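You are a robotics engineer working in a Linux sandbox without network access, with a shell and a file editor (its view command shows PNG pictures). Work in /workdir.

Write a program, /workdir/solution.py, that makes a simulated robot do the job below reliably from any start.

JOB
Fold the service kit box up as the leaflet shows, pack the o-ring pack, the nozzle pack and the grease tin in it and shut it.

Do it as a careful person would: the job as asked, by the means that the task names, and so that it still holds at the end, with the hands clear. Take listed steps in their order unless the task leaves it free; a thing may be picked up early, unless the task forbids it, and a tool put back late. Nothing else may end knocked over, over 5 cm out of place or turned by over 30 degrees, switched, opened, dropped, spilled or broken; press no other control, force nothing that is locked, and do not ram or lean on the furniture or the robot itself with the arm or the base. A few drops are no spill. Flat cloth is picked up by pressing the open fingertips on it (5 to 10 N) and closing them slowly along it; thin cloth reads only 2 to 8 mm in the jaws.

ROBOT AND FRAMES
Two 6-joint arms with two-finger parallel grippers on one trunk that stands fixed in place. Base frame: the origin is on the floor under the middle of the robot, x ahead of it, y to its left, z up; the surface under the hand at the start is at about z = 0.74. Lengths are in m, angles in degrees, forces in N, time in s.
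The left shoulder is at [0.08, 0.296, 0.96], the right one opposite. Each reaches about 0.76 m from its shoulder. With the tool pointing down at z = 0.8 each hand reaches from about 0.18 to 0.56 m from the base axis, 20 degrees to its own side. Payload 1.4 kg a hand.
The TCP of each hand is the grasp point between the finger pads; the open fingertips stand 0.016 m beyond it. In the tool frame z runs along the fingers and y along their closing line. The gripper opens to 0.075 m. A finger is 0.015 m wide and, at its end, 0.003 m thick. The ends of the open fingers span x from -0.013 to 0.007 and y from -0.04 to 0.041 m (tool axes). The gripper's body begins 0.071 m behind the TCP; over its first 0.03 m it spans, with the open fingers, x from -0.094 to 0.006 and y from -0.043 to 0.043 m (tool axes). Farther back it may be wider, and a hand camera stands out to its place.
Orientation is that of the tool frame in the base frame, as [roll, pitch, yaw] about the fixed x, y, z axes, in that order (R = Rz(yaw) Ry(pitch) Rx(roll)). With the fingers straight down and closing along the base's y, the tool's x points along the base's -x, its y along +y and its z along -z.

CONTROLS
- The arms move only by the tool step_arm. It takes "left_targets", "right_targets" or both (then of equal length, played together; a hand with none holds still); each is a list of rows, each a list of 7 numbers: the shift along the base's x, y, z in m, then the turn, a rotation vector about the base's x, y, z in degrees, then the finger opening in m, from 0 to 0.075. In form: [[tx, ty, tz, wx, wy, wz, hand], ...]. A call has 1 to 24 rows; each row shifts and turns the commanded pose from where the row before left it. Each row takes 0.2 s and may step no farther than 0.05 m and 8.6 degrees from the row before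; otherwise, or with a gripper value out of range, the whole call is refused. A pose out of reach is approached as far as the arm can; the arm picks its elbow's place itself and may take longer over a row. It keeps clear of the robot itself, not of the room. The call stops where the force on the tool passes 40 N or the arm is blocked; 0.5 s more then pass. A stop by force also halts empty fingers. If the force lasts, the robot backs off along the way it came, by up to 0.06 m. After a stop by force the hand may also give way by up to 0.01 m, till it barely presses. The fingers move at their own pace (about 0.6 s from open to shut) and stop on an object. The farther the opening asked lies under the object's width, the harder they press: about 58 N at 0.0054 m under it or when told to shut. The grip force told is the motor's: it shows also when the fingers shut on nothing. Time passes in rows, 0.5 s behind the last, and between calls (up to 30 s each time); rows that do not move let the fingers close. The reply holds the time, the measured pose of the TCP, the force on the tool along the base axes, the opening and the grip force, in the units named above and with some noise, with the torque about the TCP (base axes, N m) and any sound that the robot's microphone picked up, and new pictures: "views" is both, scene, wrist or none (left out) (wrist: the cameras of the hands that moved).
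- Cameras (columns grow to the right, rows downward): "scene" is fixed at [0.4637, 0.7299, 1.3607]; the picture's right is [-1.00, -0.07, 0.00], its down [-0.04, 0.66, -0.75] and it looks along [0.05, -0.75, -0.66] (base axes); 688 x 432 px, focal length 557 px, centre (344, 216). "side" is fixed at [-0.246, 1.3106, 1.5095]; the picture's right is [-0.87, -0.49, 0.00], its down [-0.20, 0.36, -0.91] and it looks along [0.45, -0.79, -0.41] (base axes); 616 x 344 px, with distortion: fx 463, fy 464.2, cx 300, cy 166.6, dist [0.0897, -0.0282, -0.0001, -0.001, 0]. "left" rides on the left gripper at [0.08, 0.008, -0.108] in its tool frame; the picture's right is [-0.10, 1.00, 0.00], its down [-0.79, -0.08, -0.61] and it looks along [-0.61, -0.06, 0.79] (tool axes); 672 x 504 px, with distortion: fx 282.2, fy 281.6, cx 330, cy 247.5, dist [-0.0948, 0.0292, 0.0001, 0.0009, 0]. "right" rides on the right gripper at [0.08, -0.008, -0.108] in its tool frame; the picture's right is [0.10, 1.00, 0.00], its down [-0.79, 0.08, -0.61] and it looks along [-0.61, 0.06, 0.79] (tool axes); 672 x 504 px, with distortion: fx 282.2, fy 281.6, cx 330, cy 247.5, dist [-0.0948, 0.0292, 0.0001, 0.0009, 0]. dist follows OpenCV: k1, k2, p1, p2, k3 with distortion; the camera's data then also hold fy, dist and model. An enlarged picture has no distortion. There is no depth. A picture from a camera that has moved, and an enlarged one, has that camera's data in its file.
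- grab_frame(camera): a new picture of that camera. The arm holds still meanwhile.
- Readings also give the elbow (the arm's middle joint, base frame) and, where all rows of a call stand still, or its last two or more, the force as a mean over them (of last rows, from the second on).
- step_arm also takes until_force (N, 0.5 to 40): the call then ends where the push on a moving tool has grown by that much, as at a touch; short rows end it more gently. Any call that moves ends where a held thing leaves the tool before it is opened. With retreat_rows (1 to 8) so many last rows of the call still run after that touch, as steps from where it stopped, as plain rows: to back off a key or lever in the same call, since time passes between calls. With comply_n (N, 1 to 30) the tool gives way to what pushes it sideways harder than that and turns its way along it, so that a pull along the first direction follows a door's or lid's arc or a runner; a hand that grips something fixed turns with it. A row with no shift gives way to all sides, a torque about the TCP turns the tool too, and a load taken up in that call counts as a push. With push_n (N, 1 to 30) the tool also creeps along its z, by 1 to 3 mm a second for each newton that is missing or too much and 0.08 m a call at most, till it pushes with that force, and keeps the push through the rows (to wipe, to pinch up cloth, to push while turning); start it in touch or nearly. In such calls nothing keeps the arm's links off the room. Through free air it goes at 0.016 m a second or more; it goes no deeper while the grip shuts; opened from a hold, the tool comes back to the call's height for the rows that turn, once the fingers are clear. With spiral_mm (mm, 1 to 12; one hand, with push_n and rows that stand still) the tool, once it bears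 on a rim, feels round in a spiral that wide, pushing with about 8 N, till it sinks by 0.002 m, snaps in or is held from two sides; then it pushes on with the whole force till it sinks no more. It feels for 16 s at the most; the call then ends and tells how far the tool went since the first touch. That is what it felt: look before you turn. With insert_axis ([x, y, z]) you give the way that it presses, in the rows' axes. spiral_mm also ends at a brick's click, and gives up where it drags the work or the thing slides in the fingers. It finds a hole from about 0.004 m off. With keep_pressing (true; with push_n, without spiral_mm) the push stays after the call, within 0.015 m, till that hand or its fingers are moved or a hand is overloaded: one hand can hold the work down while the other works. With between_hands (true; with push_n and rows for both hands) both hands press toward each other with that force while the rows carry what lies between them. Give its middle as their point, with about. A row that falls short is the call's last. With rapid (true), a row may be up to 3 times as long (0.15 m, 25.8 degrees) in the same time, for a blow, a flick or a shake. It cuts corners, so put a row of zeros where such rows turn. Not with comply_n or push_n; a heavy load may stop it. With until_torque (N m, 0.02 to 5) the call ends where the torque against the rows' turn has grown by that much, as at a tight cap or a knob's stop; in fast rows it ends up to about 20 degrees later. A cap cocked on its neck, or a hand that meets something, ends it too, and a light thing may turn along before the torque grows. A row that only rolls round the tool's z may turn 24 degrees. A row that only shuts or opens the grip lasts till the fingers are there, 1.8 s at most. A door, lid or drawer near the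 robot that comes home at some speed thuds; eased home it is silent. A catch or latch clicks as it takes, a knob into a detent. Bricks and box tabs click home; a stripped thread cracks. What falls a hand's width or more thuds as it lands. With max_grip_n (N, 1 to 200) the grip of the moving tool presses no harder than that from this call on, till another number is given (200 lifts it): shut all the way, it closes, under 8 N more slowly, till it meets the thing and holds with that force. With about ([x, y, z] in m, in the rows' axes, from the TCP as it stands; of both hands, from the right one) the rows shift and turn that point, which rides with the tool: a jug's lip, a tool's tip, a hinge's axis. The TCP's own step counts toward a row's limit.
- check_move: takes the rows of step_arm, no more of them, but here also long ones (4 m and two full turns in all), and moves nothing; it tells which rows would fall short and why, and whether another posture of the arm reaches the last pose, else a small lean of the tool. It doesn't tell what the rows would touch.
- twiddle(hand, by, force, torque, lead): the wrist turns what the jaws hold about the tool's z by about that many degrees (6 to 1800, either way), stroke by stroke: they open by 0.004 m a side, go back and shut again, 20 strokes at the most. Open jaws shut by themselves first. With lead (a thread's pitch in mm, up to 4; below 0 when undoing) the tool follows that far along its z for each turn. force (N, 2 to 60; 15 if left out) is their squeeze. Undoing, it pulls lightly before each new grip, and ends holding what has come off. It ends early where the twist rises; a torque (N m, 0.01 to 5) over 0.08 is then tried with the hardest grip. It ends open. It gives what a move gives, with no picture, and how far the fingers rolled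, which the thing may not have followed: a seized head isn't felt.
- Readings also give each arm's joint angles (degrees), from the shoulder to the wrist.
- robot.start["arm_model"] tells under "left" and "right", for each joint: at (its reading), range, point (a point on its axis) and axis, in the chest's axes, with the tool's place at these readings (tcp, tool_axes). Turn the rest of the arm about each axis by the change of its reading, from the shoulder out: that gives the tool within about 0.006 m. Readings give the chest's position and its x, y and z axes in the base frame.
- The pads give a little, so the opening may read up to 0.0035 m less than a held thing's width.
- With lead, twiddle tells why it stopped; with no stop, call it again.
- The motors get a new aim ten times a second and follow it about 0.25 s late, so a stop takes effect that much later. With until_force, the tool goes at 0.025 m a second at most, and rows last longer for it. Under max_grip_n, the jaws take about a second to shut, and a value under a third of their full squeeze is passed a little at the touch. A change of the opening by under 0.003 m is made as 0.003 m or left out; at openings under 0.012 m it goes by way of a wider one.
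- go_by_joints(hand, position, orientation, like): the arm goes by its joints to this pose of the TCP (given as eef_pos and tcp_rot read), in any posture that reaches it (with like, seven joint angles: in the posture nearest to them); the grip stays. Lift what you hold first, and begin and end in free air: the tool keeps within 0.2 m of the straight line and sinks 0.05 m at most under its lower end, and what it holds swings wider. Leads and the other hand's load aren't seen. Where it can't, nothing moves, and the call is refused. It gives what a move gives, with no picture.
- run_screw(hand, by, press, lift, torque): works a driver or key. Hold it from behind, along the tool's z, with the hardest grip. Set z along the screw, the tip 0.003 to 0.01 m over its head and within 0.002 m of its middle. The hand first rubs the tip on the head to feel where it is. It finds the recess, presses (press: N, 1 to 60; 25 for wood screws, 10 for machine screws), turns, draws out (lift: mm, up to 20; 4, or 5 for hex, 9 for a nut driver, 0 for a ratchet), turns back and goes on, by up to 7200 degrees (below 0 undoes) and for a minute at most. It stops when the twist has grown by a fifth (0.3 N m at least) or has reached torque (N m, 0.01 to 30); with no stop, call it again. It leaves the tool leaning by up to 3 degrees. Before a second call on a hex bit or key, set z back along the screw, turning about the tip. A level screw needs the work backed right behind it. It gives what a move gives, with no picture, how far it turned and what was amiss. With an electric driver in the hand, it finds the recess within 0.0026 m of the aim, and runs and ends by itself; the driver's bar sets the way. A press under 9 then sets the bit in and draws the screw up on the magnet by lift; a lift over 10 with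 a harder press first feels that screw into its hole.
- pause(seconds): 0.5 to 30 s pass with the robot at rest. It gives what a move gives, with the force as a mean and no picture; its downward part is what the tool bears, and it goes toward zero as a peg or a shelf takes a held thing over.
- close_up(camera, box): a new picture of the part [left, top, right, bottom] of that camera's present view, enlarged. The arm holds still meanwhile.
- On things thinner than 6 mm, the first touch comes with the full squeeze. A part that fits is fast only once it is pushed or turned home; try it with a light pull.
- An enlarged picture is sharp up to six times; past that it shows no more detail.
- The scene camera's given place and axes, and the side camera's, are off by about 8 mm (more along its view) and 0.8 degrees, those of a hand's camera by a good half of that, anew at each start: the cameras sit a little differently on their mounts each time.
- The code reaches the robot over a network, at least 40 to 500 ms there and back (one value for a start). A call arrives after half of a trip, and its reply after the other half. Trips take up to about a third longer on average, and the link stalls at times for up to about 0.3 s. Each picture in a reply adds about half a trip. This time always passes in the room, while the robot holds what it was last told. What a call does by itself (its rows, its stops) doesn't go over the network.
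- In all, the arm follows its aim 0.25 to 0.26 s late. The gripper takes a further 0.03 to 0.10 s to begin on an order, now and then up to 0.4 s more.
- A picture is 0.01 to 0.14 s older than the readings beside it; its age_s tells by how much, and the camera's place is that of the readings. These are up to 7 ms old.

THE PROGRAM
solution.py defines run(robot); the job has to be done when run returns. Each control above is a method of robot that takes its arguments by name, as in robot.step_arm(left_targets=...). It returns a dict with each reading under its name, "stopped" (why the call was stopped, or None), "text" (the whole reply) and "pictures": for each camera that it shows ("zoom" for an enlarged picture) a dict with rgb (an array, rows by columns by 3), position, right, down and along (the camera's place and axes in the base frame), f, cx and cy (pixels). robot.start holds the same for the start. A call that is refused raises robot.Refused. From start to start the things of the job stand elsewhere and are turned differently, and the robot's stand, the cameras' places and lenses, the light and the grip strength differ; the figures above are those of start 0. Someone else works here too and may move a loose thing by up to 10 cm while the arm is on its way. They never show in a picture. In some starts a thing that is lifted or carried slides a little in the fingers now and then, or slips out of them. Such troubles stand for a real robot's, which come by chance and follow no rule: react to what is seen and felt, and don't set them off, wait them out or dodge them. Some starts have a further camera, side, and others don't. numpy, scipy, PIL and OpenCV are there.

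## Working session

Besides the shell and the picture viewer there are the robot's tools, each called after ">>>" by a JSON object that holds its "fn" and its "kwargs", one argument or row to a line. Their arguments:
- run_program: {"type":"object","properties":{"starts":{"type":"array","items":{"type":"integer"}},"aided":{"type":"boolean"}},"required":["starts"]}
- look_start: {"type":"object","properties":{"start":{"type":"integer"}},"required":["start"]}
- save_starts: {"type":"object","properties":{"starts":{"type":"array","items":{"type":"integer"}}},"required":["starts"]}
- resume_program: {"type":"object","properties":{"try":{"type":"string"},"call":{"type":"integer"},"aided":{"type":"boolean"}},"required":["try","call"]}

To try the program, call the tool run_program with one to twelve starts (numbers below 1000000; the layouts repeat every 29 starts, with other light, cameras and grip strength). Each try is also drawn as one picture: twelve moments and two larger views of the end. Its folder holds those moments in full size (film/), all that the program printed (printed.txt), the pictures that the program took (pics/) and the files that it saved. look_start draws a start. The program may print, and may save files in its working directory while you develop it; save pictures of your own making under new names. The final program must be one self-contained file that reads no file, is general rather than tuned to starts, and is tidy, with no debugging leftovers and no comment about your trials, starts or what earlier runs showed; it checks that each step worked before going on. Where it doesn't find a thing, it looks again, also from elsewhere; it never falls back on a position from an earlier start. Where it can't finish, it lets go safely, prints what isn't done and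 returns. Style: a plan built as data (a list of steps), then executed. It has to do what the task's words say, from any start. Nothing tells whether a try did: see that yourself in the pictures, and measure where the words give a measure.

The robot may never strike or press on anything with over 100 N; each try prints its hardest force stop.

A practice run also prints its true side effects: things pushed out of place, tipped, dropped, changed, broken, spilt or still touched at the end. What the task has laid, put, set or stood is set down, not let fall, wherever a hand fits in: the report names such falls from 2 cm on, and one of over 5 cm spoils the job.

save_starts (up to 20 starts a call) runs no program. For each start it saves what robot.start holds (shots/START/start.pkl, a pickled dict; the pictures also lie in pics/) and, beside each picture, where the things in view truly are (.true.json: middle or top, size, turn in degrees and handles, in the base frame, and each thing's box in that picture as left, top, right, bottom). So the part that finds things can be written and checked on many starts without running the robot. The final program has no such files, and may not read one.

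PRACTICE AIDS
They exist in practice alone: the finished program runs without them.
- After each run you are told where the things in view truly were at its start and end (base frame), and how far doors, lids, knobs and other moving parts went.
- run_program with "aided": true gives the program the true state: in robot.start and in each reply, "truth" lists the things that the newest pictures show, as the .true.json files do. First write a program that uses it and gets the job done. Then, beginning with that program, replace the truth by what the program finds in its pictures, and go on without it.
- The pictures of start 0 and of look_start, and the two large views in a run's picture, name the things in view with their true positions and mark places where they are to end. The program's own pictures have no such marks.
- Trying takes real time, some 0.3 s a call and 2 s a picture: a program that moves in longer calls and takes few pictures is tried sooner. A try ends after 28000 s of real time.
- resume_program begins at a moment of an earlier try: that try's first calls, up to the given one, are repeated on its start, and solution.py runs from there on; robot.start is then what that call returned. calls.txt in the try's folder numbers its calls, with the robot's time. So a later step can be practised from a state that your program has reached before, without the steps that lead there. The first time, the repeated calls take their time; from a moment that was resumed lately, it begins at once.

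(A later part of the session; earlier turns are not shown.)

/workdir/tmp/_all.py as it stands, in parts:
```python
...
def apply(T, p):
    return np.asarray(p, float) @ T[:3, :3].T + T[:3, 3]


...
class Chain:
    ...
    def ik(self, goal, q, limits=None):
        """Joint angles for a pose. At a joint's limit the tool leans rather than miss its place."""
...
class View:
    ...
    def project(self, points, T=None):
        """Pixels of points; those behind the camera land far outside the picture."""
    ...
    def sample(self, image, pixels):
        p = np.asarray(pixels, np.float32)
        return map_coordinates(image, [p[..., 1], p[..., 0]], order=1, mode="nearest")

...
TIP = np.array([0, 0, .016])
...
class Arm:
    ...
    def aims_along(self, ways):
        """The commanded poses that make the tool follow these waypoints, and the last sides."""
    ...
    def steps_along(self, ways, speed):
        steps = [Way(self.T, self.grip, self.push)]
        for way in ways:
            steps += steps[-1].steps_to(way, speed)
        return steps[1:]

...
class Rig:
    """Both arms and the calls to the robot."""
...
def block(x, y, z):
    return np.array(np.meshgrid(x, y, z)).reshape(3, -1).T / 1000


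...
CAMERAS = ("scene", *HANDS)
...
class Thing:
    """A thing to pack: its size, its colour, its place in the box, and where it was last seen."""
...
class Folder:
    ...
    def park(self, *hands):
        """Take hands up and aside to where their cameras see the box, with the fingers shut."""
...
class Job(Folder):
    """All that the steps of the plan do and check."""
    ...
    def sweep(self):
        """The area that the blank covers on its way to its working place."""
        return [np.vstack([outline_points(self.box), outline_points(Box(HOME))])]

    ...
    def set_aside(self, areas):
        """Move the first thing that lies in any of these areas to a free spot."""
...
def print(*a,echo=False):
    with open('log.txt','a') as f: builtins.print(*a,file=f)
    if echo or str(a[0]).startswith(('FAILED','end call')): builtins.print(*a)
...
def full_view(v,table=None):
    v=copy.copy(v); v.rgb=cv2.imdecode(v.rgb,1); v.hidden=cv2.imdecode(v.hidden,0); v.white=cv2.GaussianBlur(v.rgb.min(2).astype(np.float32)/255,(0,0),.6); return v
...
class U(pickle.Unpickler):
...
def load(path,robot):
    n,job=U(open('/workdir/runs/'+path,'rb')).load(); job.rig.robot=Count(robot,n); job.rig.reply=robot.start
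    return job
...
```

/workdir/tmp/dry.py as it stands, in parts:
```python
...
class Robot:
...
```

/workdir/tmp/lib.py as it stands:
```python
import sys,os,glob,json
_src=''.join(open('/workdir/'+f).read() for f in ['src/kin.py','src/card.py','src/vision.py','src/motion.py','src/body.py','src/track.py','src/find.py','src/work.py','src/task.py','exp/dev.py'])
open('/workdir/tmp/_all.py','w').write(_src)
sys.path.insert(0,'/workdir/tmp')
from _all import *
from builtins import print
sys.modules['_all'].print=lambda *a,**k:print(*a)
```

```bash
cd /workdir; cat tmp/v5.py; cat tmp/v8.py; cat tmp/sl.sh; ls runs/061_start3 | tr '\n' ' '; grep -n "" runs/061_start4/log.txt | cut -c1-230 | tail -50
```

```text
import sys
from lib import *
def loadlook(p):
    L,truth,things,table=U(open('/workdir/runs/'+p,'rb')).load()
    views,box,before,creases=L[0]
    return [full_view(v) for v in views],box,before,creases,truth
def panels(views,box):
    k=np.concatenate([visible_edges(v,box)[0] for v in views]); h=agreement(views,box); names=list(PANELS)
    return {names[p]:(int(h[EDGE_PANEL[k]==p].sum()),int((EDGE_PANEL[k]==p).sum())) for p in np.unique(EDGE_PANEL[k])}
if __name__=='__main__':
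  for g in sys.argv[1:]:
    for p in sorted(glob.glob('/workdir/runs/'+g)):
        views,box,before,creases,truth=loadlook(p[14:]); t=time.time()
        import _all
        b=_all._follow(views,box,before,creases); s=share(b.hits)
        ta=truth_angles(truth)
        print(p[14:],f'{s:.2f} {time.time()-t:.1f}s',' '.join(f'{abbr(k)}{b.angles[k]:.0f}/{v:.0f}' for k,v in ta.items() if abs(v-b.angles[k])>4),'|',' '.join(f'{abbr(k)}{a}/{n}' for k,(a,n) in panels(views,b).items() if a<.7*n))
from v5 import *
import _all
L=[loadlook(p) for p in ['061_start0/look_0763.pkl','061_start0/look_0644.pkl','061_start0/look_0506.pkl','061_start6/look_0744.pkl','061_start9/look_0758.pkl','061_start9/look_0805.pkl','061_start9/look_0852.pkl','061_start4/look_0521.pkl','061_start3/look_0468.pkl','061_start3/look_0779.pkl','061_start0/look_0392.pkl']]
for k,blur in ((0,.6),(.4,.6),(.4,.9),(.8,.6),(.8,.9),(1.3,.9)):
    out=[]
    for views,box,before,creases,truth in L:
        T0=[v.T for v in views]
        for v in views:
            c=v.rgb.astype(np.float32)/255; v.white=cv2.GaussianBlur(np.maximum(c.min(2)-k*np.maximum(c[...,0]-c[...,2],0)+.12*k,0),(0,0),blur)
        b=fit_card(views,box.bent(truth_angles(truth)),[.01,.01,0,0,0,.05],dict.fromkeys(HINGES,1),[[.0006]*3+[.002]*3]*3,[.012,.008,.005,.003,.002,.0015]); h=agreement(views,b)
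        w=Box(twisted(b.T,np.array([.007,.007,0,0,0,0]),b.T[:3,3]),b.angles)
        out.append(f'{share(h):.2f}/{share(agreement(views,w)):.2f}')
        for v,T in zip(views,T0): v.T=T
    print(k,blur,*out)
#!/bin/bash
r=$(ls -d /workdir/runs/* | tail -1); r=${1:+/workdir/runs/$1}; [ -z "$r" ] && r=$(ls -d /workdir/runs/* | tail -1)
sed 's/[LR][FB]E=[0-9]* //g; s/[LR]S=[0-9]* //g; s/IW=[0-9]* //; s/WT=[0-9]* //; s/FW=[89][0-9] //; s/ !.*//; s/   */ /g' $r/log.txt | cut -c1-200
calls.txt ck_0.pkl ck_1.pkl ck_10.pkl ck_11.pkl ck_12.pkl ck_13.pkl ck_14.pkl ck_15.pkl ck_16.pkl ck_17.pkl ck_18.pkl ck_19.pkl ck_2.pkl ck_20.pkl ck_21.pkl ck_22.pkl ck_3.pkl ck_4.pkl ck_5.pkl ck_6.pkl ck_7.pkl ck_8.pkl ck_9.pkl film film.png log.txt look_0045.jpg look_0045.pkl look_0067.jpg look_0067.pkl look_0089.jpg look_0089.pkl look_0131.jpg look_0131.pkl look_0152.jpg look_0152.pkl look_0181.jpg look_0181.pkl look_0212.jpg look_0212.pkl look_0236.jpg look_0236.pkl look_0260.jpg look_0260.pkl look_0283.jpg look_0283.pkl look_0303.jpg look_0303.pkl look_0329.jpg look_0329.pkl look_0347.jpg look_0347.pkl look_0366.jpg look_0366.pkl look_0398.jpg look_0398.pkl look_0468.jpg look_0468.pkl look_0482.jpg look_0482.pkl look_0506.jpg look_0506.pkl look_0521.jpg look_0521.pkl look_0544.jpg look_0544.pkl look_0560.jpg look_0560.pkl look_0589.jpg look_0589.pkl look_0611.jpg look_0611.pkl look_0638.jpg look_0638.pkl look_0670.jpg look_0670.pkl look_0698.jpg look_0698.pkl look_0721.jpg look_0721.pkl look_0779.jpg look_0779.pkl look_0827.jpg look_0827.pkl look_0876.jpg look_0876.pkl look_0898.jpg look_0898.pkl look_0947.jpg look_0947.pkl pics printed.txt solution.py 41:  look382 cpu0.8 t782 trust0.92 box[355.4  54.6] -89.2 LS=83 LFE=83 LBE=88 RS=84 RFE=97 RBE=86 || off[-9.4  4.4] 0.9 true:  !gre[4.4 1.6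] 0 m0.62 tilt0
42:  look399 cpu0.6 t812 trust0.93 box[371.5  49.7] -90.1 LS=83 LFE=83 LBE=88 RS=84 RFE=97 RBE=86 || off[-9.5  4.3] 0.7 true:  !noz[3.5 2.7] 1 m0.80 tilt0 !gre[4.5 1.7] 0 m0.63 tilt0
43:[13] lift the front wall call 399 real625
44:  look418 cpu1.1 t854 trust0.92 box[371.1  49.1] -90.1 FW=10 WT=4 LS=83 LFE=83 LBE=88 RS=83 RFE=97 RBE=86 || off[-9.1  4.9] 0.7 true:  !gre[4.1 0.1] 0 m0.59 tilt0
45:[14] bend the front wall's top call 418 real655
46:  look446 cpu1.7 t922 trust0.91 box[374.1  50.8] -89.9 FW=12 WT=66 LS=83 LFE=89 LBE=87 RS=83 RFE=96 RBE=86 || off[-10.1   5.2] 0.5 true:  !o-r[-2.9  3.8] 0 m0.67 tilt0 !noz[4.1 1.8] 1 m0.81 tilt0 !gre[5.1 0.8] 0 m0.65 tilt0
47:[15] lock the front wall call 446 real713
48:  call 481 ['stopped in row 3 (left hand): the held thing left the tool; the commanded pose is now the measured one']
49:  call 494 ['heard: click, click']
50:  look521 cpu2.2 t1024 trust0.92 box[376.3  51.5] -89.4 FW=91 WT=75 IW=64 LS=89 LFE=89 LBE=86 RS=89 RFE=97 RBE=85 || off[-9.3  4.5] 0.6 true: WT=84 RFE=90 IW=95 !noz[4.3 2.5] 1 m0.82 tilt0 !gre[5.3 1.5] 0 m0.66 tilt0
51:  look601 cpu2.2 t1137 trust0.89 box[376.9  51.5] -89.5 FW=91 WT=87 IW=93 LS=89 LFE=89 LBE=87 RS=90 RFE=97 RBE=85 || off[-9.9  4.5] 0.6 true: WT=92 RFE=90 IW=88 !o-r[-2.1  3.5] 0 m0.83 tilt0 !noz[3.9 2.5] 1 m0.81 tilt0 !gre[4.9
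52:[16] raise the back wall and fold the left wing call 601 real875
53:  > bring the left wing within reach
54:  look616 cpu0.5 t1159 trust0.89 box[365.2 121.5] -90.0 FW=89 WT=87 IW=93 LS=89 LFE=89 LBE=88 RS=90 RFE=97 RBE=85 || off[-11.2   4.5] 0.6 true: WT=91 RFE=90 IW=88 !noz[4.2 2.5] 1 m0.82 tilt0 !gre[6.2 1.5] 0 m0.60 tilt0
55:  look639 cpu2.1 t1217 trust0.88 box[368. 121.] -89.8 FW=90 WT=87 IW=93 BW=33 LS=89 LFE=89 LBE=88 LW=87 RS=90 RFE=97 RBE=86 || off[-10.   6.] 1.0 true: WT=92 RFE=90 IW=87 !gre[ 5. -0.] 0 m0.00 tilt0
56:[17] fold the right wing call 639 real949
57:  > bring the right wing within reach
58:  look651 cpu0.6 t1236 trust0.89 box[399.8 138.9] -90.1 FW=91 WT=87 IW=93 BW=32 LS=89 LFE=89 LBE=88 LW=87 RS=90 RFE=97 RBE=86 || off[-10.8   6.1] 0.7 true: RFE=90 WT=91 IW=88 !noz[3.8 0.9] 1 m0.00 tilt0 !gre[ 5.8 -0.1] 0 m0.42 
59:  call 662 ["right hand out of reach, approached as far as the arm can: row 3 (row 3: the arm would meet the robot's body; short by 0.004 m and 1.0 degrees)"]
60:  look679 cpu2.1 t1299 trust0.89 box[398.1 134.7] -90.1 FW=90 WT=87 IW=93 BW=32 LS=89 LFE=89 LBE=89 LW=87 RS=90 RFE=97 RBE=86 RW=89 || off[-10.1   5.3] 0.7 true: RFE=90 WT=91 IW=88 !gre[5.1 0.7] 0 m0.39 tilt0
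61:[18] fold the tuck call 679 real1023
62:  > bring the tuck within reach
63:  look691 cpu0.6 t1319 trust0.88 box[379.2 109.6] -90.3 FW=90 WT=88 IW=93 BW=31 LS=89 LFE=89 LBE=88 LW=87 RS=89 RFE=97 RBE=86 RW=89 || off[-10.2   5.4] 0.8 true: RFE=90 IW=89 !gre[5.2 0.6] 0 m0.00 tilt0
64:  look715 cpu1.8 t1366 trust0.87 box[381.4 107.7] -89.6 FW=89 WT=88 IW=93 BW=31 T=60 LS=89 LFE=89 LBE=88 LW=87 RS=89 RFE=97 RBE=86 RW=89 || off[-10.4   5.3] 0.7 true: RFE=90 IW=90 !gre[5.4 0.7] 0 m0.01 tilt0
65:[19] pack the o-ring pack call 715 real1078
66:  > bring the box between the hands
67:  look730 cpu0.6 t1388 trust0.86 box[363.2  23.8] -89.4 FW=89 WT=88 IW=93 BW=30 T=60 LS=89 LFE=89 LBE=88 LW=87 RS=89 RFE=97 RBE=86 RW=89 || off[-9.2  4.2] 0.5 true: WT=90 RFE=90 IW=89 !o-r[-2.8  3.8] 0 m0.83 tilt0 !gre[4.2 1.8]
68:    o-ring pack m0.79 [525. 253. 740.] 0
69:  look753 cpu0.5 t1420 trust0.85 box[363.2  25.9] -89.3 FW=89 WT=87 IW=92 BW=30 T=60 LS=89 LFE=89 LBE=88 LW=87 RS=89 RFE=97 RBE=86 RW=89 || off[-9.2  5.1] 1.0 true: WT=90 RFE=90 IW=89 !gre[4.2 0.9] 0 m0.00 tilt0
70:[20] pack the nozzle pack call 753 real1114
71:    nozzle pack m0.83 [ 515. -282.  740.] 0
72:  look779 cpu0.4 t1458 trust0.84 box[363.4  26.2] -89.3 FW=89 WT=87 IW=92 BW=30 T=60 LS=89 LFE=89 LBE=87 LW=87 RS=89 RFE=97 RBE=86 RW=89 || off[-9.4  4.8] 1.0 true: WT=90 RFE=90 IW=89 !gre[4.4 1.2] 0 m0.00 tilt0
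73:[21] pack the grease tin call 779 real1138
74:    grease tin m0.77 [ 411. -321.  740.] 0
75:  look803 cpu0.4 t1493 trust0.83 box[363.   26.2] -89.3 FW=89 WT=88 IW=92 BW=30 T=60 LS=89 LFE=89 LBE=87 LW=87 RS=89 RFE=97 RBE=86 RW=89 || off[-9.   4.8] 1.0 true: RFE=90 IW=89
76:[22] shut the box call 803 real1161
77:  look852x3 cpu18.7 t1572 trust0.68 box[362.8  37.6] -88.8 FW=89 WT=87 IW=92 BW=50 L=51 T=45 LS=90 LFE=89 LBE=88 LW=90 RS=89 RFE=97 RBE=89 RW=89 || off[-8.8  4.4] 0.5 true: T=-8 WT=91 RFE=90 IW=88 !o-r[-0.1 13.4] 0 m0.79 tilt0 
78:  look899x3 cpu18.3 t1657 trust0.69 box[362.6  39.2] -88.7 FW=89 WT=88 IW=93 BW=50 L=50 T=46 LS=90 LFE=89 LBE=89 LW=90 RS=90 RFE=97 RBE=89 RW=88 || off[-8.6  4.8] 0.5 true: T=-2 WT=91 RFE=90 IW=88 LW=88 !o-r[-1.4 15. ] 0 m0.79 
79:  look947x3 cpu19.0 t1746 trust0.70 box[362.6  41. ] -88.6 FW=90 WT=88 IW=93 BW=50 L=55 T=36 LS=90 LFE=89 LBE=88 LW=90 RS=89 RFE=97 RBE=89 RW=89 || off[-8.6  5. ] 0.4 true: WT=91 T=-9 RFE=90 IW=88 !o-r[-1.3 16.9] 0 m0.79 tilt0 
80:  > make room for folding
81:  > make room for folding
82:    nozzle pack m0.65 [388.5  13.3 742. ] 0
83:    nozzle pack m0.89 [390.5  10.3 742. ] 3
84:Trouble while trying to make room for folding: the nozzle pack is not held properly
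85:  look982x3 cpu18.1 t1810 trust0.66 box[359.5  48.1] -89.0 FW=91 WT=88 IW=93 BW=104 L=77 T=102 LS=93 LFE=89 LBE=89 LW=68 RS=86 RFE=82 RBE=93 RW=93 || off[-12.5   2.9] 0.8 true: T=-8 RW=88 WT=91 L=51 RFE=90 IW=88 LW=72 RS=89 RBE
86:  > bring the box between the hands
87:  look1004x3 cpu18.1 t1851 trust0.70 box[356.8  23.4] -90.4 FW=90 WT=88 IW=92 BW=103 L=77 T=102 LS=89 LFE=89 LBE=84 LW=68 RS=90 RFE=83 RBE=91 RW=93 || off[-8.8  5.6] 0.9 true: T=-8 RW=88 L=50 WT=91 RFE=90 LW=72 IW=88 RBE=87 BW=
88:  look1052x3 cpu17.8 t1937 trust0.76 box[357.4  23.6] -89.1 FW=89 WT=90 IW=93 BW=8 L=44 T=103 LS=90 LFE=89 LBE=83 LW=72 RS=89 RFE=84 RBE=86 RW=88 || off[-8.4  4.4] 0.8 true: T=-8 RFE=90 IW=88 !o-r[ 6.4 -1.6] 0 m0.79 tilt0 !noz[
89:FAILED shut the box cannot shut the box
90:cost {'step_arm': (848, 1192), 'go_by_joints': (6, 3), 'grab_frame': (40, 32), 'close_up': (148, 101), 'pause': (13, 146)}
```

```bash
cd /workdir/tmp; cat lib.py | head -30; cat > v9.py <<'EOF'
from v5 import *
import _all
for p in ['061_start3/look_0721.pkl','061_start4/look_0803.pkl','061_start9/look_0758.pkl','061_start0/look_0763.pkl','061_start6/look_0744.pkl']:
    L,truth,things,table=U(open('/workdir/runs/'+p,'rb')).load()
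    views,box,before,creases=L[0]; views=[full_view(v) for v in views]
    T={t['name']:t for t in truth}
    for cam,v in zip(CAMERAS,views):
        light=np.log(cv2.GaussianBlur(v.rgb.astype(np.float32),(0,0),.8)+8); v.tints=np.moveaxis(light-table[cam],-1,0); v.hidden[:]=0
    off=np.array(T['service kit box']['centre'])-box.T[:3,3]; off[2]=0
    for t in things:
        T0=t.T.copy(); out=f'{p} {t.name:12s}'
        for vs in (views,views[:1],views[1:2],views[2:]):
            t.T=T0.copy(); ok=_all._find(t,vs,T0[:3,3],.03); out+=f' | {t.match:.2f} {(t.T[:2,3]-T0[:2,3])*1000}'
        print(out,'true',(np.array(T[t.name]['centre'])-off-T0[:3,3])*1000 if t.name in T else None)
    cv2.imwrite('a.png',np.hstack([cv2.resize(v.rgb[...,::-1],(600,int(600*v.size[1]/v.size[0])))[:376] for v in views]))
EOF
python3 v9.py
```

```text
import sys,os,glob,json
_src=''.join(open('/workdir/'+f).read() for f in ['src/kin.py','src/card.py','src/vision.py','src/motion.py','src/body.py','src/track.py','src/find.py','src/work.py','src/task.py','exp/dev.py'])
open('/workdir/tmp/_all.py','w').write(_src)
sys.path.insert(0,'/workdir/tmp')
from _all import *
from builtins import print
sys.modules['_all'].print=lambda *a,**k:print(*a)
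061_start3/look_0721.pkl o-ring pack  | 0.39 [0. 0.] | 0.24 [0. 0.] | 0.49 [ 1. -6.] | 0.75 [ 1. 15.] true [ 0.2  7.8 10. ]
061_start3/look_0721.pkl nozzle pack  | 0.66 [-1. -1.] | 0.50 [15. -3.] | 0.89 [-1. -3.] | 0.88 [-2.  2.] true [-2.2  0.6 10. ]
061_start3/look_0721.pkl grease tin   | 0.32 [0. 0.] | 0.00 [0. 0.] | 0.47 [-1. -3.] | 0.53 [-2.  1.] true [-2.   0.3 10. ]
061_start4/look_0803.pkl o-ring pack  | 0.41 [0. 0.] | 0.22 [0. 0.] | 0.55 [ 2. -5.] | 0.79 [1. 7.] true [ 0.5  2.  10. ]
061_start4/look_0803.pkl nozzle pack  | 0.71 [-2. -2.] | 0.68 [-3. -1.] | 0.89 [-1. -6.] | 0.89 [-2. -1.] true [-2.2 -3.1 10. ]
061_start4/look_0803.pkl grease tin   | 0.34 [0. 0.] | 0.12 [0. 0.] | 0.40 [0. 0.] | 0.52 [0. 2.] true [-1.  -0.5 10. ]
061_start9/look_0758.pkl o-ring pack  | 0.36 [0. 0.] | 0.16 [0. 0.] | 0.46 [ -2. -12.] | 0.77 [-2. 11.] true [-4.2  6.3 10. ]
061_start9/look_0758.pkl nozzle pack  | 0.50 [ 1. -3.] | 0.00 [0. 0.] | 0.91 [ 2. -5.] | 0.89 [0. 0.] true [-1.  -1.5 10. ]
061_start9/look_0758.pkl grease tin   | 0.32 [0. 0.] | 0.00 [0. 0.] | 0.50 [ 3. -3.] | 0.51 [1. 1.] true [-0.1 -0.9 10. ]
061_start0/look_0763.pkl o-ring pack  | 0.35 [0. 0.] | 0.24 [0. 0.] | 0.55 [ 3. -3.] | 0.65 [ 3. 13.] true [ 1.9  3.1 10. ]
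061_start0/look_0763.pkl nozzle pack  | 0.70 [-3. -4.] | 0.72 [-3. -6.] | 0.86 [-1. -5.] | 0.89 [-2.  0.] true [-2.7 -1.9 10. ]
061_start0/look_0763.pkl grease tin   | 0.47 [1. 0.] | 0.46 [ 0. -3.] | 0.48 [ 2. -2.] | 0.53 [1. 2.] true [ 0.9  1.  10. ]
061_start6/look_0744.pkl o-ring pack  | 0.48 [1. 2.] | 0.46 [ -1. -15.] | 0.54 [ 2. -7.] | 0.72 [ 1. 11.] true [ 0.5  2.1 10. ]
061_start6/look_0744.pkl nozzle pack  | 0.82 [-3. -2.] | 0.88 [-4. -4.] | 0.87 [-2. -3.] | 0.89 [-3.  0.] true [-5.1 -1.  10. ]
061_start6/look_0744.pkl grease tin   | 0.52 [ 0. -1.] | 0.56 [-1. -2.] | 0.50 [ 2. -2.] | 0.51 [0. 1.] true [-0.   2.2 10. ]
```

View /workdir/tmp/a.png

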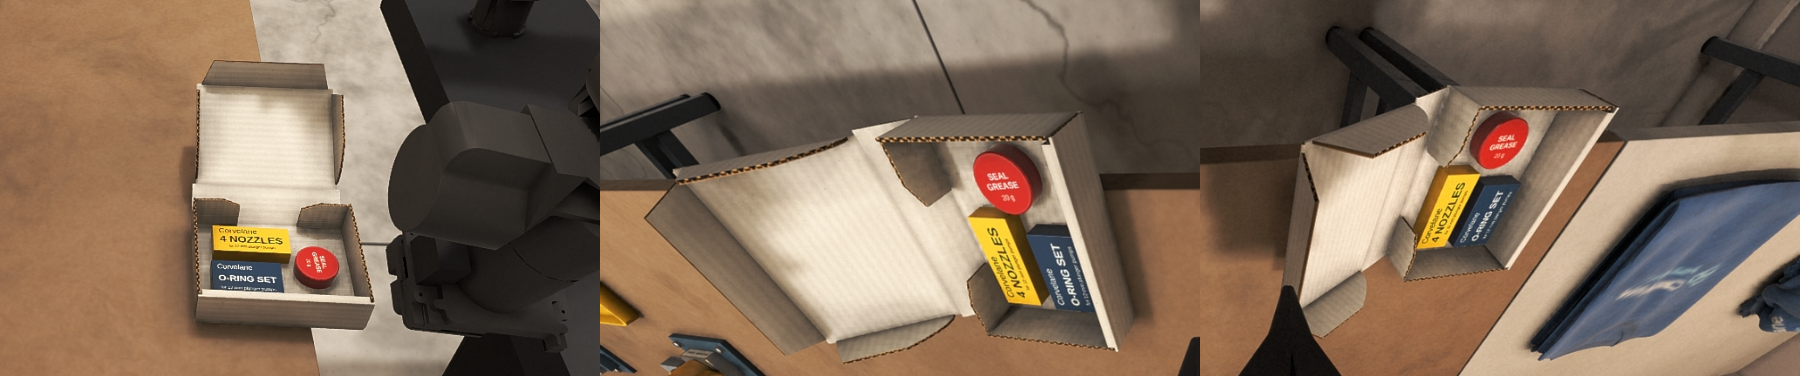

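```bash
cd /workdir/tmp; cat > v10.py <<'EOF'
from v5 import *
import _all
np.set_printoptions(precision=2,suppress=True,linewidth=220)
for p in ['061_start3/look_0721.pkl','061_start4/look_0803.pkl','061_start9/look_0758.pkl','061_start0/look_0763.pkl','061_start6/look_0744.pkl']:
    L,truth,things,table=U(open('/workdir/runs/'+p,'rb')).load()
    views,box,before,creases=L[0]; views=[full_view(v) for v in views]
    for cam,v in zip(CAMERAS,views):
        light=np.log(cv2.GaussianBlur(v.rgb.astype(np.float32),(0,0),.8)+8); v.tints=np.moveaxis(light-table[cam],-1,0)
    print(p)
    for cam,v in list(zip(CAMERAS,views))[::2]:
        out=''
        for name,P in [(t.name[:3],apply(t.T,block(np.linspace(-.3,.3,20)*t.size[0]*1000,np.linspace(-.3,.3,20)*t.size[1]*1000,18))) for t in things]+[('floor',apply(box.T,block(np.linspace(-50,50,20),np.linspace(-78,-73,5),3))),('wall',apply(box.T,block(np.linspace(-50,50,20),83,np.linspace(25,40,5))))]:
            u=v.project(P); r,g,b=[v.sample(c,u) for c in v.tints]
            out+=f' {name} {np.array([np.median(r),np.median(g-r),np.median(b-g)])}'
        print('  ',cam,out)
EOF
python3 v10.py; ls /workdir/shots/0 /workdir/shots/0/pics; ls *.py
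```

```text
061_start3/look_0721.pkl
   scene  o-r [-0.8   0.38  0.35] noz [ 0.27  0.15 -0.71] gre [-1.33  0.22  0.21] floor [-1.22  0.23  0.22] wall [-0.43  0.2   0.17]
   right  o-r [-0.65  0.48  0.45] noz [ 0.48  0.13 -1.02] gre [ 0.43 -0.98  0.09] floor [-0.26  0.16  0.14] wall [-0.3   0.2   0.18]
061_start4/look_0803.pkl
   scene  o-r [-1.18  0.17  0.19] noz [ 0.39  0.2  -0.71] gre [-1.35  0.15  0.17] floor [-1.19  0.17  0.16] wall [-0.09  0.2   0.2 ]
   right  o-r [-0.68  0.49  0.5 ] noz [ 0.43  0.18 -0.91] gre [ 0.42 -0.93  0.15] floor [0.21 0.22 0.21] wall [0.05 0.21 0.2 ]
061_start9/look_0758.pkl
   scene  o-r [-0.88  0.32  0.29] noz [-1.17  0.21  0.21] gre [-1.18  0.2   0.2 ] floor [-1.24  0.21  0.21] wall [-0.49  0.19  0.19]
   right  o-r [-0.6   0.49  0.44] noz [ 0.49  0.12 -1.14] gre [ 0.44 -0.92  0.1 ] floor [0.04 0.18 0.13] wall [-0.16  0.19  0.15]
061_start0/look_0763.pkl
   scene  o-r [-0.6   0.43  0.46] noz [ 0.39  0.11 -0.85] gre [ 0.3  -1.02  0.14] floor [0.08 0.21 0.21] wall [0.02 0.2  0.2 ]
   right  o-r [-0.93  0.52  0.53] noz [ 0.27  0.16 -0.82] gre [ 0.26 -1.07  0.14] floor [-0.48  0.2   0.21] wall [-0.5  0.2  0.2]
061_start6/look_0744.pkl
   scene  o-r [-0.8   0.43  0.47] noz [ 0.34  0.12 -0.81] gre [ 0.3  -0.88  0.17] floor [-0.02  0.18  0.18] wall [-0.07  0.16  0.15]
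   right  o-r [-0.75  0.48  0.49] noz [ 0.37  0.15 -0.97] gre [ 0.37 -0.97  0.13] floor [-0.19  0.21  0.21] wall [-0.33  0.19  0.19]
/workdir/shots/0:
pics
start.pkl

/workdir/shots/0/pics:
000_left.json
000_left.png
000_left.true.json
000_right.json
000_right.png
000_right.true.json
000_scene.json
000_scene.png
000_scene.true.json
000_side.json
000_side.png
000_side.true.json
_all.py
an1.py
an2.py
an3.py
ba.py
ba2.py
c1.py
cal.py
dry.py
dry2.py
dry3.py
e1.py
e2.py
e3.py
e4.py
ed.py
env.py
fm.py
fr.py
geom.py
k1.py
k2.py
lay.py
lay2.py
lay3.py
lib.py
mont.py
p1.py
plot.py
rect.py
survey.py
t1.py
t2.py
t3.py
v1.py
v10.py
v2.py
v3.py
v4.py
v5.py
v6.py
v7.py
v8.py
v9.py
w1.py
w2.py
w3.py
```

```bash
cd /workdir; cut -c1-260 runs/061_start12/log.txt | tail -22; tail -5 runs/061_start12/calls.txt | cut -c1-1500; cat tmp/dry2.py
```

```text
[0] find the blank call 0 real0
  survey [4, 4] [0, 0] [0.3 0.2 0.2 0.2 0.3 0.3 0.3 0.2]
  surveyed t38 trust0.00 box[ 446.  -153.9] -15.1  || off[-7.   1.9] 0.1 true: 
[1] find the things to pack call 27 real30
    o-ring pack m0.81 [266.  50. 740.] 147
    nozzle pack m0.70 [ 334. -315.  740.] 2
    grease tin m0.70 [ 549. -362.  740.] 0
[2] lay the blank straight call 30 real32
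  > clear the blank's way
    o-ring pack m0.74 [265.  46. 740.] 146
  call 45 ["left hand out of reach, approached as far as the arm can: row 1 (row 1: the arm can't take that pose from this posture; short by 0.0 m and 3.0 degrees)"]
  call 47 ['left hand out of reach, approached as far as the arm can: row 4 (row 4: joint 4 at its end (1 is at the shoulder); short by 0.024 m and 1.0 degrees)']
FAILED lay the blank straight a hand fell short of its way
  call 48 ['left hand out of reach, approached as far as the arm can: row 6 (row 6: joint 4 at its end (1 is at the shoulder); short by 0.006 m and 1.0 degrees)']
  call 50 ['left hand out of reach, approached as far as the arm can: row 2 (row 2: joint 4 at its end (1 is at the shoulder); short by 0.012 m and 0.0 degrees)']
cost {'step_arm': (35, 37), 'go_by_joints': (3, 2), 'grab_frame': (15, 13), 'close_up': (1, 1)}
50 69.8 s step_arm
51 73.3 s step_arm
52 74.3 s go_by_joints
53 75.4 s step_arm
54 76.9 s step_arm
"""Dry run of the folding steps: python dry2.py homex [dx dy dyaw]"""
import dry
from dry import *
SWEEP=[]; STAND=[]
_check=dry.check
def check2(rig):
    _check(rig)
    for a in rig.arms.values():
        parts=arm_parts(a)
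        for p in parts[:14]:
            s=hull(p)[1]; SWEEP.append(s[s[:,2]<TABLE+.024])
        s=np.vstack([hull(p)[1] for p in parts]); s=s[(s[:,2]<.875)&(s[:,0]>.33)]
        if len(s): note('stand',s[:,1].min()+.415,a.hand)
        s=np.vstack([hull(p)[1] for p in parts]); s=s[(s[:,2]<.772)]
        if len(s): note('shirt',.32-s[:,1].max(),a.hand)
        s=np.vstack([hull(p)[1] for p in parts]); note('leaf',(.643+(s[:,2]-.74)*.3-s[:,0]).min(),a.hand)
dry.check=check2
def main(hx,dx=0,dy=0,dyaw=0,quiet=False):
    n,job=U(open('/workdir/runs/054_start12/ck_5.pkl','rb')).load(); job.rig.robot=Robot()
    job.seen=dict.fromkeys(HINGES,0.); job.home=pose(None,(0,0,TABLE)); job.box=Box(pose(rz(dyaw),(hx+dx,dy,TABLE)))
    for a in job.arms.values(): a.aim_known=True
    def carry(self,hand,target,lift=.006):
        b0=self.box.T; _carry(self,hand,pose(target[:3,:3]@rz(dyaw),target[:3,3]+[dx,dy,0]),lift); m=pose(None,(.058,0,0)); d=difference(b0@m,self.box.T@m)
        for t in np.linspace(0,1,12): SWEEP.append(outline_points(Box(shifted(b0@m,d*t)@inv(m),self.box.angles)))
    A.Folder.carry=carry
    for k,step in enumerate(plan(job)):
        if k<4 or step.done(): continue
        for need in step.needs:
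            if need.name.startswith('bring') and not job.lies_at(need.act.args[0],.001) and not job.box.angles['lid']>50: need.act(); job.park(*HANDS)
        if step.name.startswith('pack'): continue
        t=getattr(A,'CLOCK',0); A.STEP=k
        if os.environ.get('ONLY') and str(k) not in os.environ['ONLY'].split(','): dry.check=lambda r:None; dry.SKIP=True
        else: dry.check=check2; dry.SKIP=False
        try: step.act(); job.park(*HANDS)
        except Trouble as e: print('TROUBLE',step.name,e,traceback.format_exc().split('\n')[3:7:2]); job.park(*HANDS)
        SWEEP.append(outline_points(job.box))
        if quiet:
            for key in [key for key,(v,w) in LOG.items() if v>(.004 if key[0]=='j' else .004) or key=='table']: del LOG[key]
        if LOG or not quiet: dry.rep(None,None,f'{k} {step.name} {A.CLOCK-t:.0f}s')
    return job
_carry=A.Folder.carry
if __name__=='__main__':
    job=main(*map(float,sys.argv[1:])); print('time',A.CLOCK); pickle.dump(dry.PAIRS,open('/workdir/tmp/pairs.pkl','wb'))
    P=np.vstack(SWEEP); P=P[P[:,2]<TABLE+.024]; h=cv2.convexHull(np.float32(P[:,:2]-job.home[:2,3])*1000)
    print(cv2.approxPolyDP(h,4,True)[:,0].round().tolist())
```

```bash
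cd /workdir/tmp; cat dry.py | head -70; sed -n 30,56p ../runs/061_start12/calls.txt | tr '\n' ';'; ls ../runs/061_start12 ../runs/061_start12/film
```

```text
"""Offline dry run: python dry.py exp/eNN.py  (kinematics and clearances only)"""
import sys
from lib import *
import _all as A
from scipy.spatial import ConvexHull
def hull(part):
    h=ConvexHull(part); e={tuple(sorted((a,b))) for s in h.simplices for a,b in ((s[0],s[1]),(s[1],s[2]),(s[0],s[2]))}
    pts=np.vstack([np.linspace(part[a],part[b],int(np.linalg.norm(part[a]-part[b])/.012)+2) for a,b in e])
    return h.equations,pts,part.mean(0),np.linalg.norm(part-part.mean(0),axis=1).max()
def gap(a,b):
    if np.linalg.norm(a[2]-b[2])>a[3]+b[3]+.08: return .08
    return min((b[1]@a[0][:,:3].T+a[0][:,3]).max(1).min(),(a[1]@b[0][:,:3].T+b[0][:,3]).max(1).min())
NAMES=['rail','body','stalk','cam']+['f+']*4+['b+']+['f-']*4+['b-']+['upper','fore','wrist','w2']
LOG={}; PAIRS=[]; SKIP=False
def note(k,v,what):
    if k not in LOG or v<LOG[k][0]: LOG[k]=(v,what)
def check(rig):
    P={h:arm_parts(a) for h,a in rig.arms.items()}; H={h:[hull(p) for p in P[h]] for h in P}
    for i,a in enumerate(H['left']):
        for j,b in enumerate(H['right']): note('arms',gap(a,b),NAMES[i]+'/'+NAMES[j])
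    for h in P:
        for n,p in zip(NAMES,P[h]):
            if n[0]!='f' or n=='fore': note('table',p[:,2].min()-TABLE,h+n)
            if n not in('upper','fore'):
                s=hull(p)[1]; d=np.hypot(np.maximum(s[:,0]-.145,0),np.maximum(s[:,2]-.83,0))
                note('board',d.min()-(.022 if n not in('cam','stalk') else .005),h+n)
        a=rig.arms[h]; room=np.degrees(np.minimum(a.q-a.chain.limits[:,0],a.chain.limits[:,1]-a.q)); note('joint '+h,room.min()/1000,room.argmin()+1)
class Robot:
    Refused=Exception
    def __init__(s,start=None): s.start=start
    def pause(s,**k): return dict(text='',stopped=None)
    def grab_frame(s,**k): return dict(text='',stopped=None,truth=[])
def move(self,paths,speed=.1,**o):
    dense={h:self.arms[h].steps_along(w,speed) for h,w in paths.items()}
    plans={h:self.arms[h].rows_along(w) for h,w in dense.items()}
    n=max(map(len,dense.values()))
    for k in range(n):
        for h,d in dense.items():
            a=self.arms[h]; w=d[min(k,len(d)-1)]; a.side=np.zeros(6); a.q=a.joints_for(w.T,a.q); a.opening=a.grip=w.opening; a.push=w.push; note('lean '+h,.025-np.linalg.norm(difference(a.T,w.T)[3:])*.0573,'')
        if k%3==0 or k==n-1:
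            check(self)
            if not SKIP:
                q={h:a.q for h,a in self.arms.items()}
                for a in self.arms.values():
                    e=a.chain.jacobian(a.q)[1][:3].T@a.push/a.STIFFNESS; a.q=a.q+e/max(np.abs(e).max()/a.MOST_LEAD,1)
                H={h:[hull(p) for p in arm_parts(a)] for h,a in self.arms.items()}
                g,w=min((gap(a,b),NAMES[i]+'/'+NAMES[j]) for i,a in enumerate(H['left']) for j,b in enumerate(H['right'])); note('aims',g,w)
                PAIRS.append((getattr(A,'STEP',0),g,w,{h:(a.chain.fk(a.q),a.opening) for h,a in self.arms.items()}))
                for h in q: self.arms[h].q=q[h]
    for h in paths: self.arms[h].aim=self.arms[h].chain.fk(self.arms[h].q)
    A.CLOCK=getattr(A,'CLOCK',0)+n*.2+1.2
    return True
def grip(self,h,o,**k): self.arms[h].opening=self.arms[h].grip=o
def rep(rig,box,tag,*a,**k):
    print(tag,' '.join(f'{k}={25-v*1000 if k[:4]=="lean" else v*1000:.0f}({w})' for k,(v,w) in LOG.items() if v<(.012 if k[0]=="j" else .05 if k in("arms","aims") else .0245))); LOG.clear()
A.Rig.reset=lambda s,h,T:None; A.Rig.take=lambda s,r:r; A.Rig.move=move; A.Rig.grip=grip; A.rep=rep; A.save=lambda *a:None; A.zoom=lambda *a:None; A.handzoom=A.zoom; A.tbox=lambda rig,box,*a,**k:box; A.DRY=True
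if hasattr(A,'Folder'): A.Folder.look=lambda self,*a,**k:None
if __name__=='__main__':
    exec(open('/workdir/'+sys.argv[1]).read(),A.__dict__); A.run(Robot()); rep(None,None,'end'); print('time',A.CLOCK)
30 39.8 s grab_frame;31 43.5 s step_arm;32 44.6 s step_arm;33 44.8 s grab_frame;34 46.2 s step_arm;35 47.6 s step_arm;36 48.7 s step_arm;37 51.0 s step_arm;38 54.5 s step_arm;39 55.6 s step_arm;40 56.9 s step_arm;41 58.2 s step_arm;42 59.4 s step_arm;43 60.5 s step_arm;44 61.6 s step_arm;45 63.1 s step_arm;46 64.0 s step_arm;47 65.5 s step_arm;48 67.4 s step_arm;49 68.7 s step_arm;50 69.8 s step_arm;51 73.3 s step_arm;52 74.3 s go_by_joints;53 75.4 s step_arm;54 76.9 s step_arm;../runs/061_start12:
calls.txt
ck_0.pkl
ck_1.pkl
ck_2.pkl
film
film.png
log.txt
look_0047.pkl
pics
printed.txt
solution.py

../runs/061_start12/film:
00_0s.png
01_5s.png
02_14s.png
03_21s.png
04_27s.png
05_35s.png
06_45s.png
07_51s.png
08_57s.png
09_63s.png
10_74s.png
11_77s.png
```

```bash
cd /workdir/tmp; cat > d4.py <<'EOF'
import dry
from dry import *
n,job=U(open('/workdir/runs/061_start12/ck_2.pkl','rb')).load(); job.rig.robot=Robot()
print(np.degrees(job.arms['left'].chain.limits).T, np.degrees(job.arms['left'].offsets))
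_m=A.Rig.move
def mv(self,paths,speed=.1,**o):
    for h,w in paths.items():
        a=self.arms[h]; st=a.steps_along(w,speed); aims,_=a.aims_along(st); q=a.q; Q=[]
        for T in aims: q=a.chain.ik(T,q); Q.append(np.degrees(q))
        Q=np.array(Q); print(h,len(Q),apply(w[-1].T,TIP)*1000,Q[-1],'min',Q.min(0),'max',Q.max(0))
    _m(self,paths,speed,**o)
A.Rig.move=mv; dry.check=lambda r:None; dry.SKIP=True
A.Job.check_hold=lambda s,h:None
A.Thing.find=lambda *a:True; job.eyes.take=lambda *a:None
job.set_aside(job.sweep()); job.park('left')
EOF
python3 d4.py; grep -n "cost\|Trouble" ../runs/061_start12/printed.txt
```

```text
[[-148.  -88.    2.  -88.    2. -118.]
 [ 173.  118.  175.   88.  178.  118.]] [-0.1  0.  -0.5 -1.3 -1.4 -1.1]
left 9 [266.  50. 815.] [ 49.3  29.4 102.7  50.9  92.3  15.7] min [  3.  -10.9 102.7  47.8  76.9   7.5] max [ 49.3  29.4 121.8  65.8  92.3  18.2]
left 1 [266.  50. 805.] [ 48.7  30.4 105.7  46.7  91.1  16.7] min [ 48.7  30.4 105.7  46.7  91.1  16.7] max [ 48.7  30.4 105.7  46.7  91.1  16.7]
left 2 [266.  50. 770.] [ 48.8  34.6 108.3  39.9  91.1  16.7] min [ 48.7  32.4 107.1  39.9  91.1  16.7] max [ 48.8  34.6 108.3  43.2  91.1  16.7]
left 3 [266.  50. 745.] [ 48.8  38.  109.6  35.2  91.1  16.8] min [ 48.8  35.7 108.8  35.2  91.1  16.7] max [ 48.8  38.  109.6  38.3  91.1  16.8]
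left 11 [525. 255. 775.] [ 4.9 68.1 44.1 71.4 89.9  7.5] min [ 4.9 30.6 44.1 36.3 89.9  5. ] max [ 48.8  68.1 108.5  71.4  91.1  16.8]
left 1 [525. 255. 775.] [ 5.4 65.9 45.2 70.3 91.1  6.4] min [ 5.4 65.9 45.2 70.3 91.1  6.4] max [ 5.4 65.9 45.2 70.3 91.1  6.4]
left 2 [525. 255. 760.] [ 5.5 69.  47.9 66.7 91.1  6.4] min [ 5.4 68.5 47.1 66.7 91.1  6.4] max [ 5.5 69.  47.9 67.9 91.1  6.4]
left 2 [525. 255. 745.] [ 5.5 70.2 49.1 64.3 91.1  6.4] min [ 5.5 69.6 48.5 64.3 91.1  6.4] max [ 5.5 70.2 49.1 65.5 91.1  6.4]
left 11 [280. 240. 955.] [  1.9 -13.1 118.6  66.   74.6   5.4] min [  1.9 -13.1  31.8  59.9  74.6   5.4] max [  5.5  68.  118.6  85.1  91.1   7.6]
```

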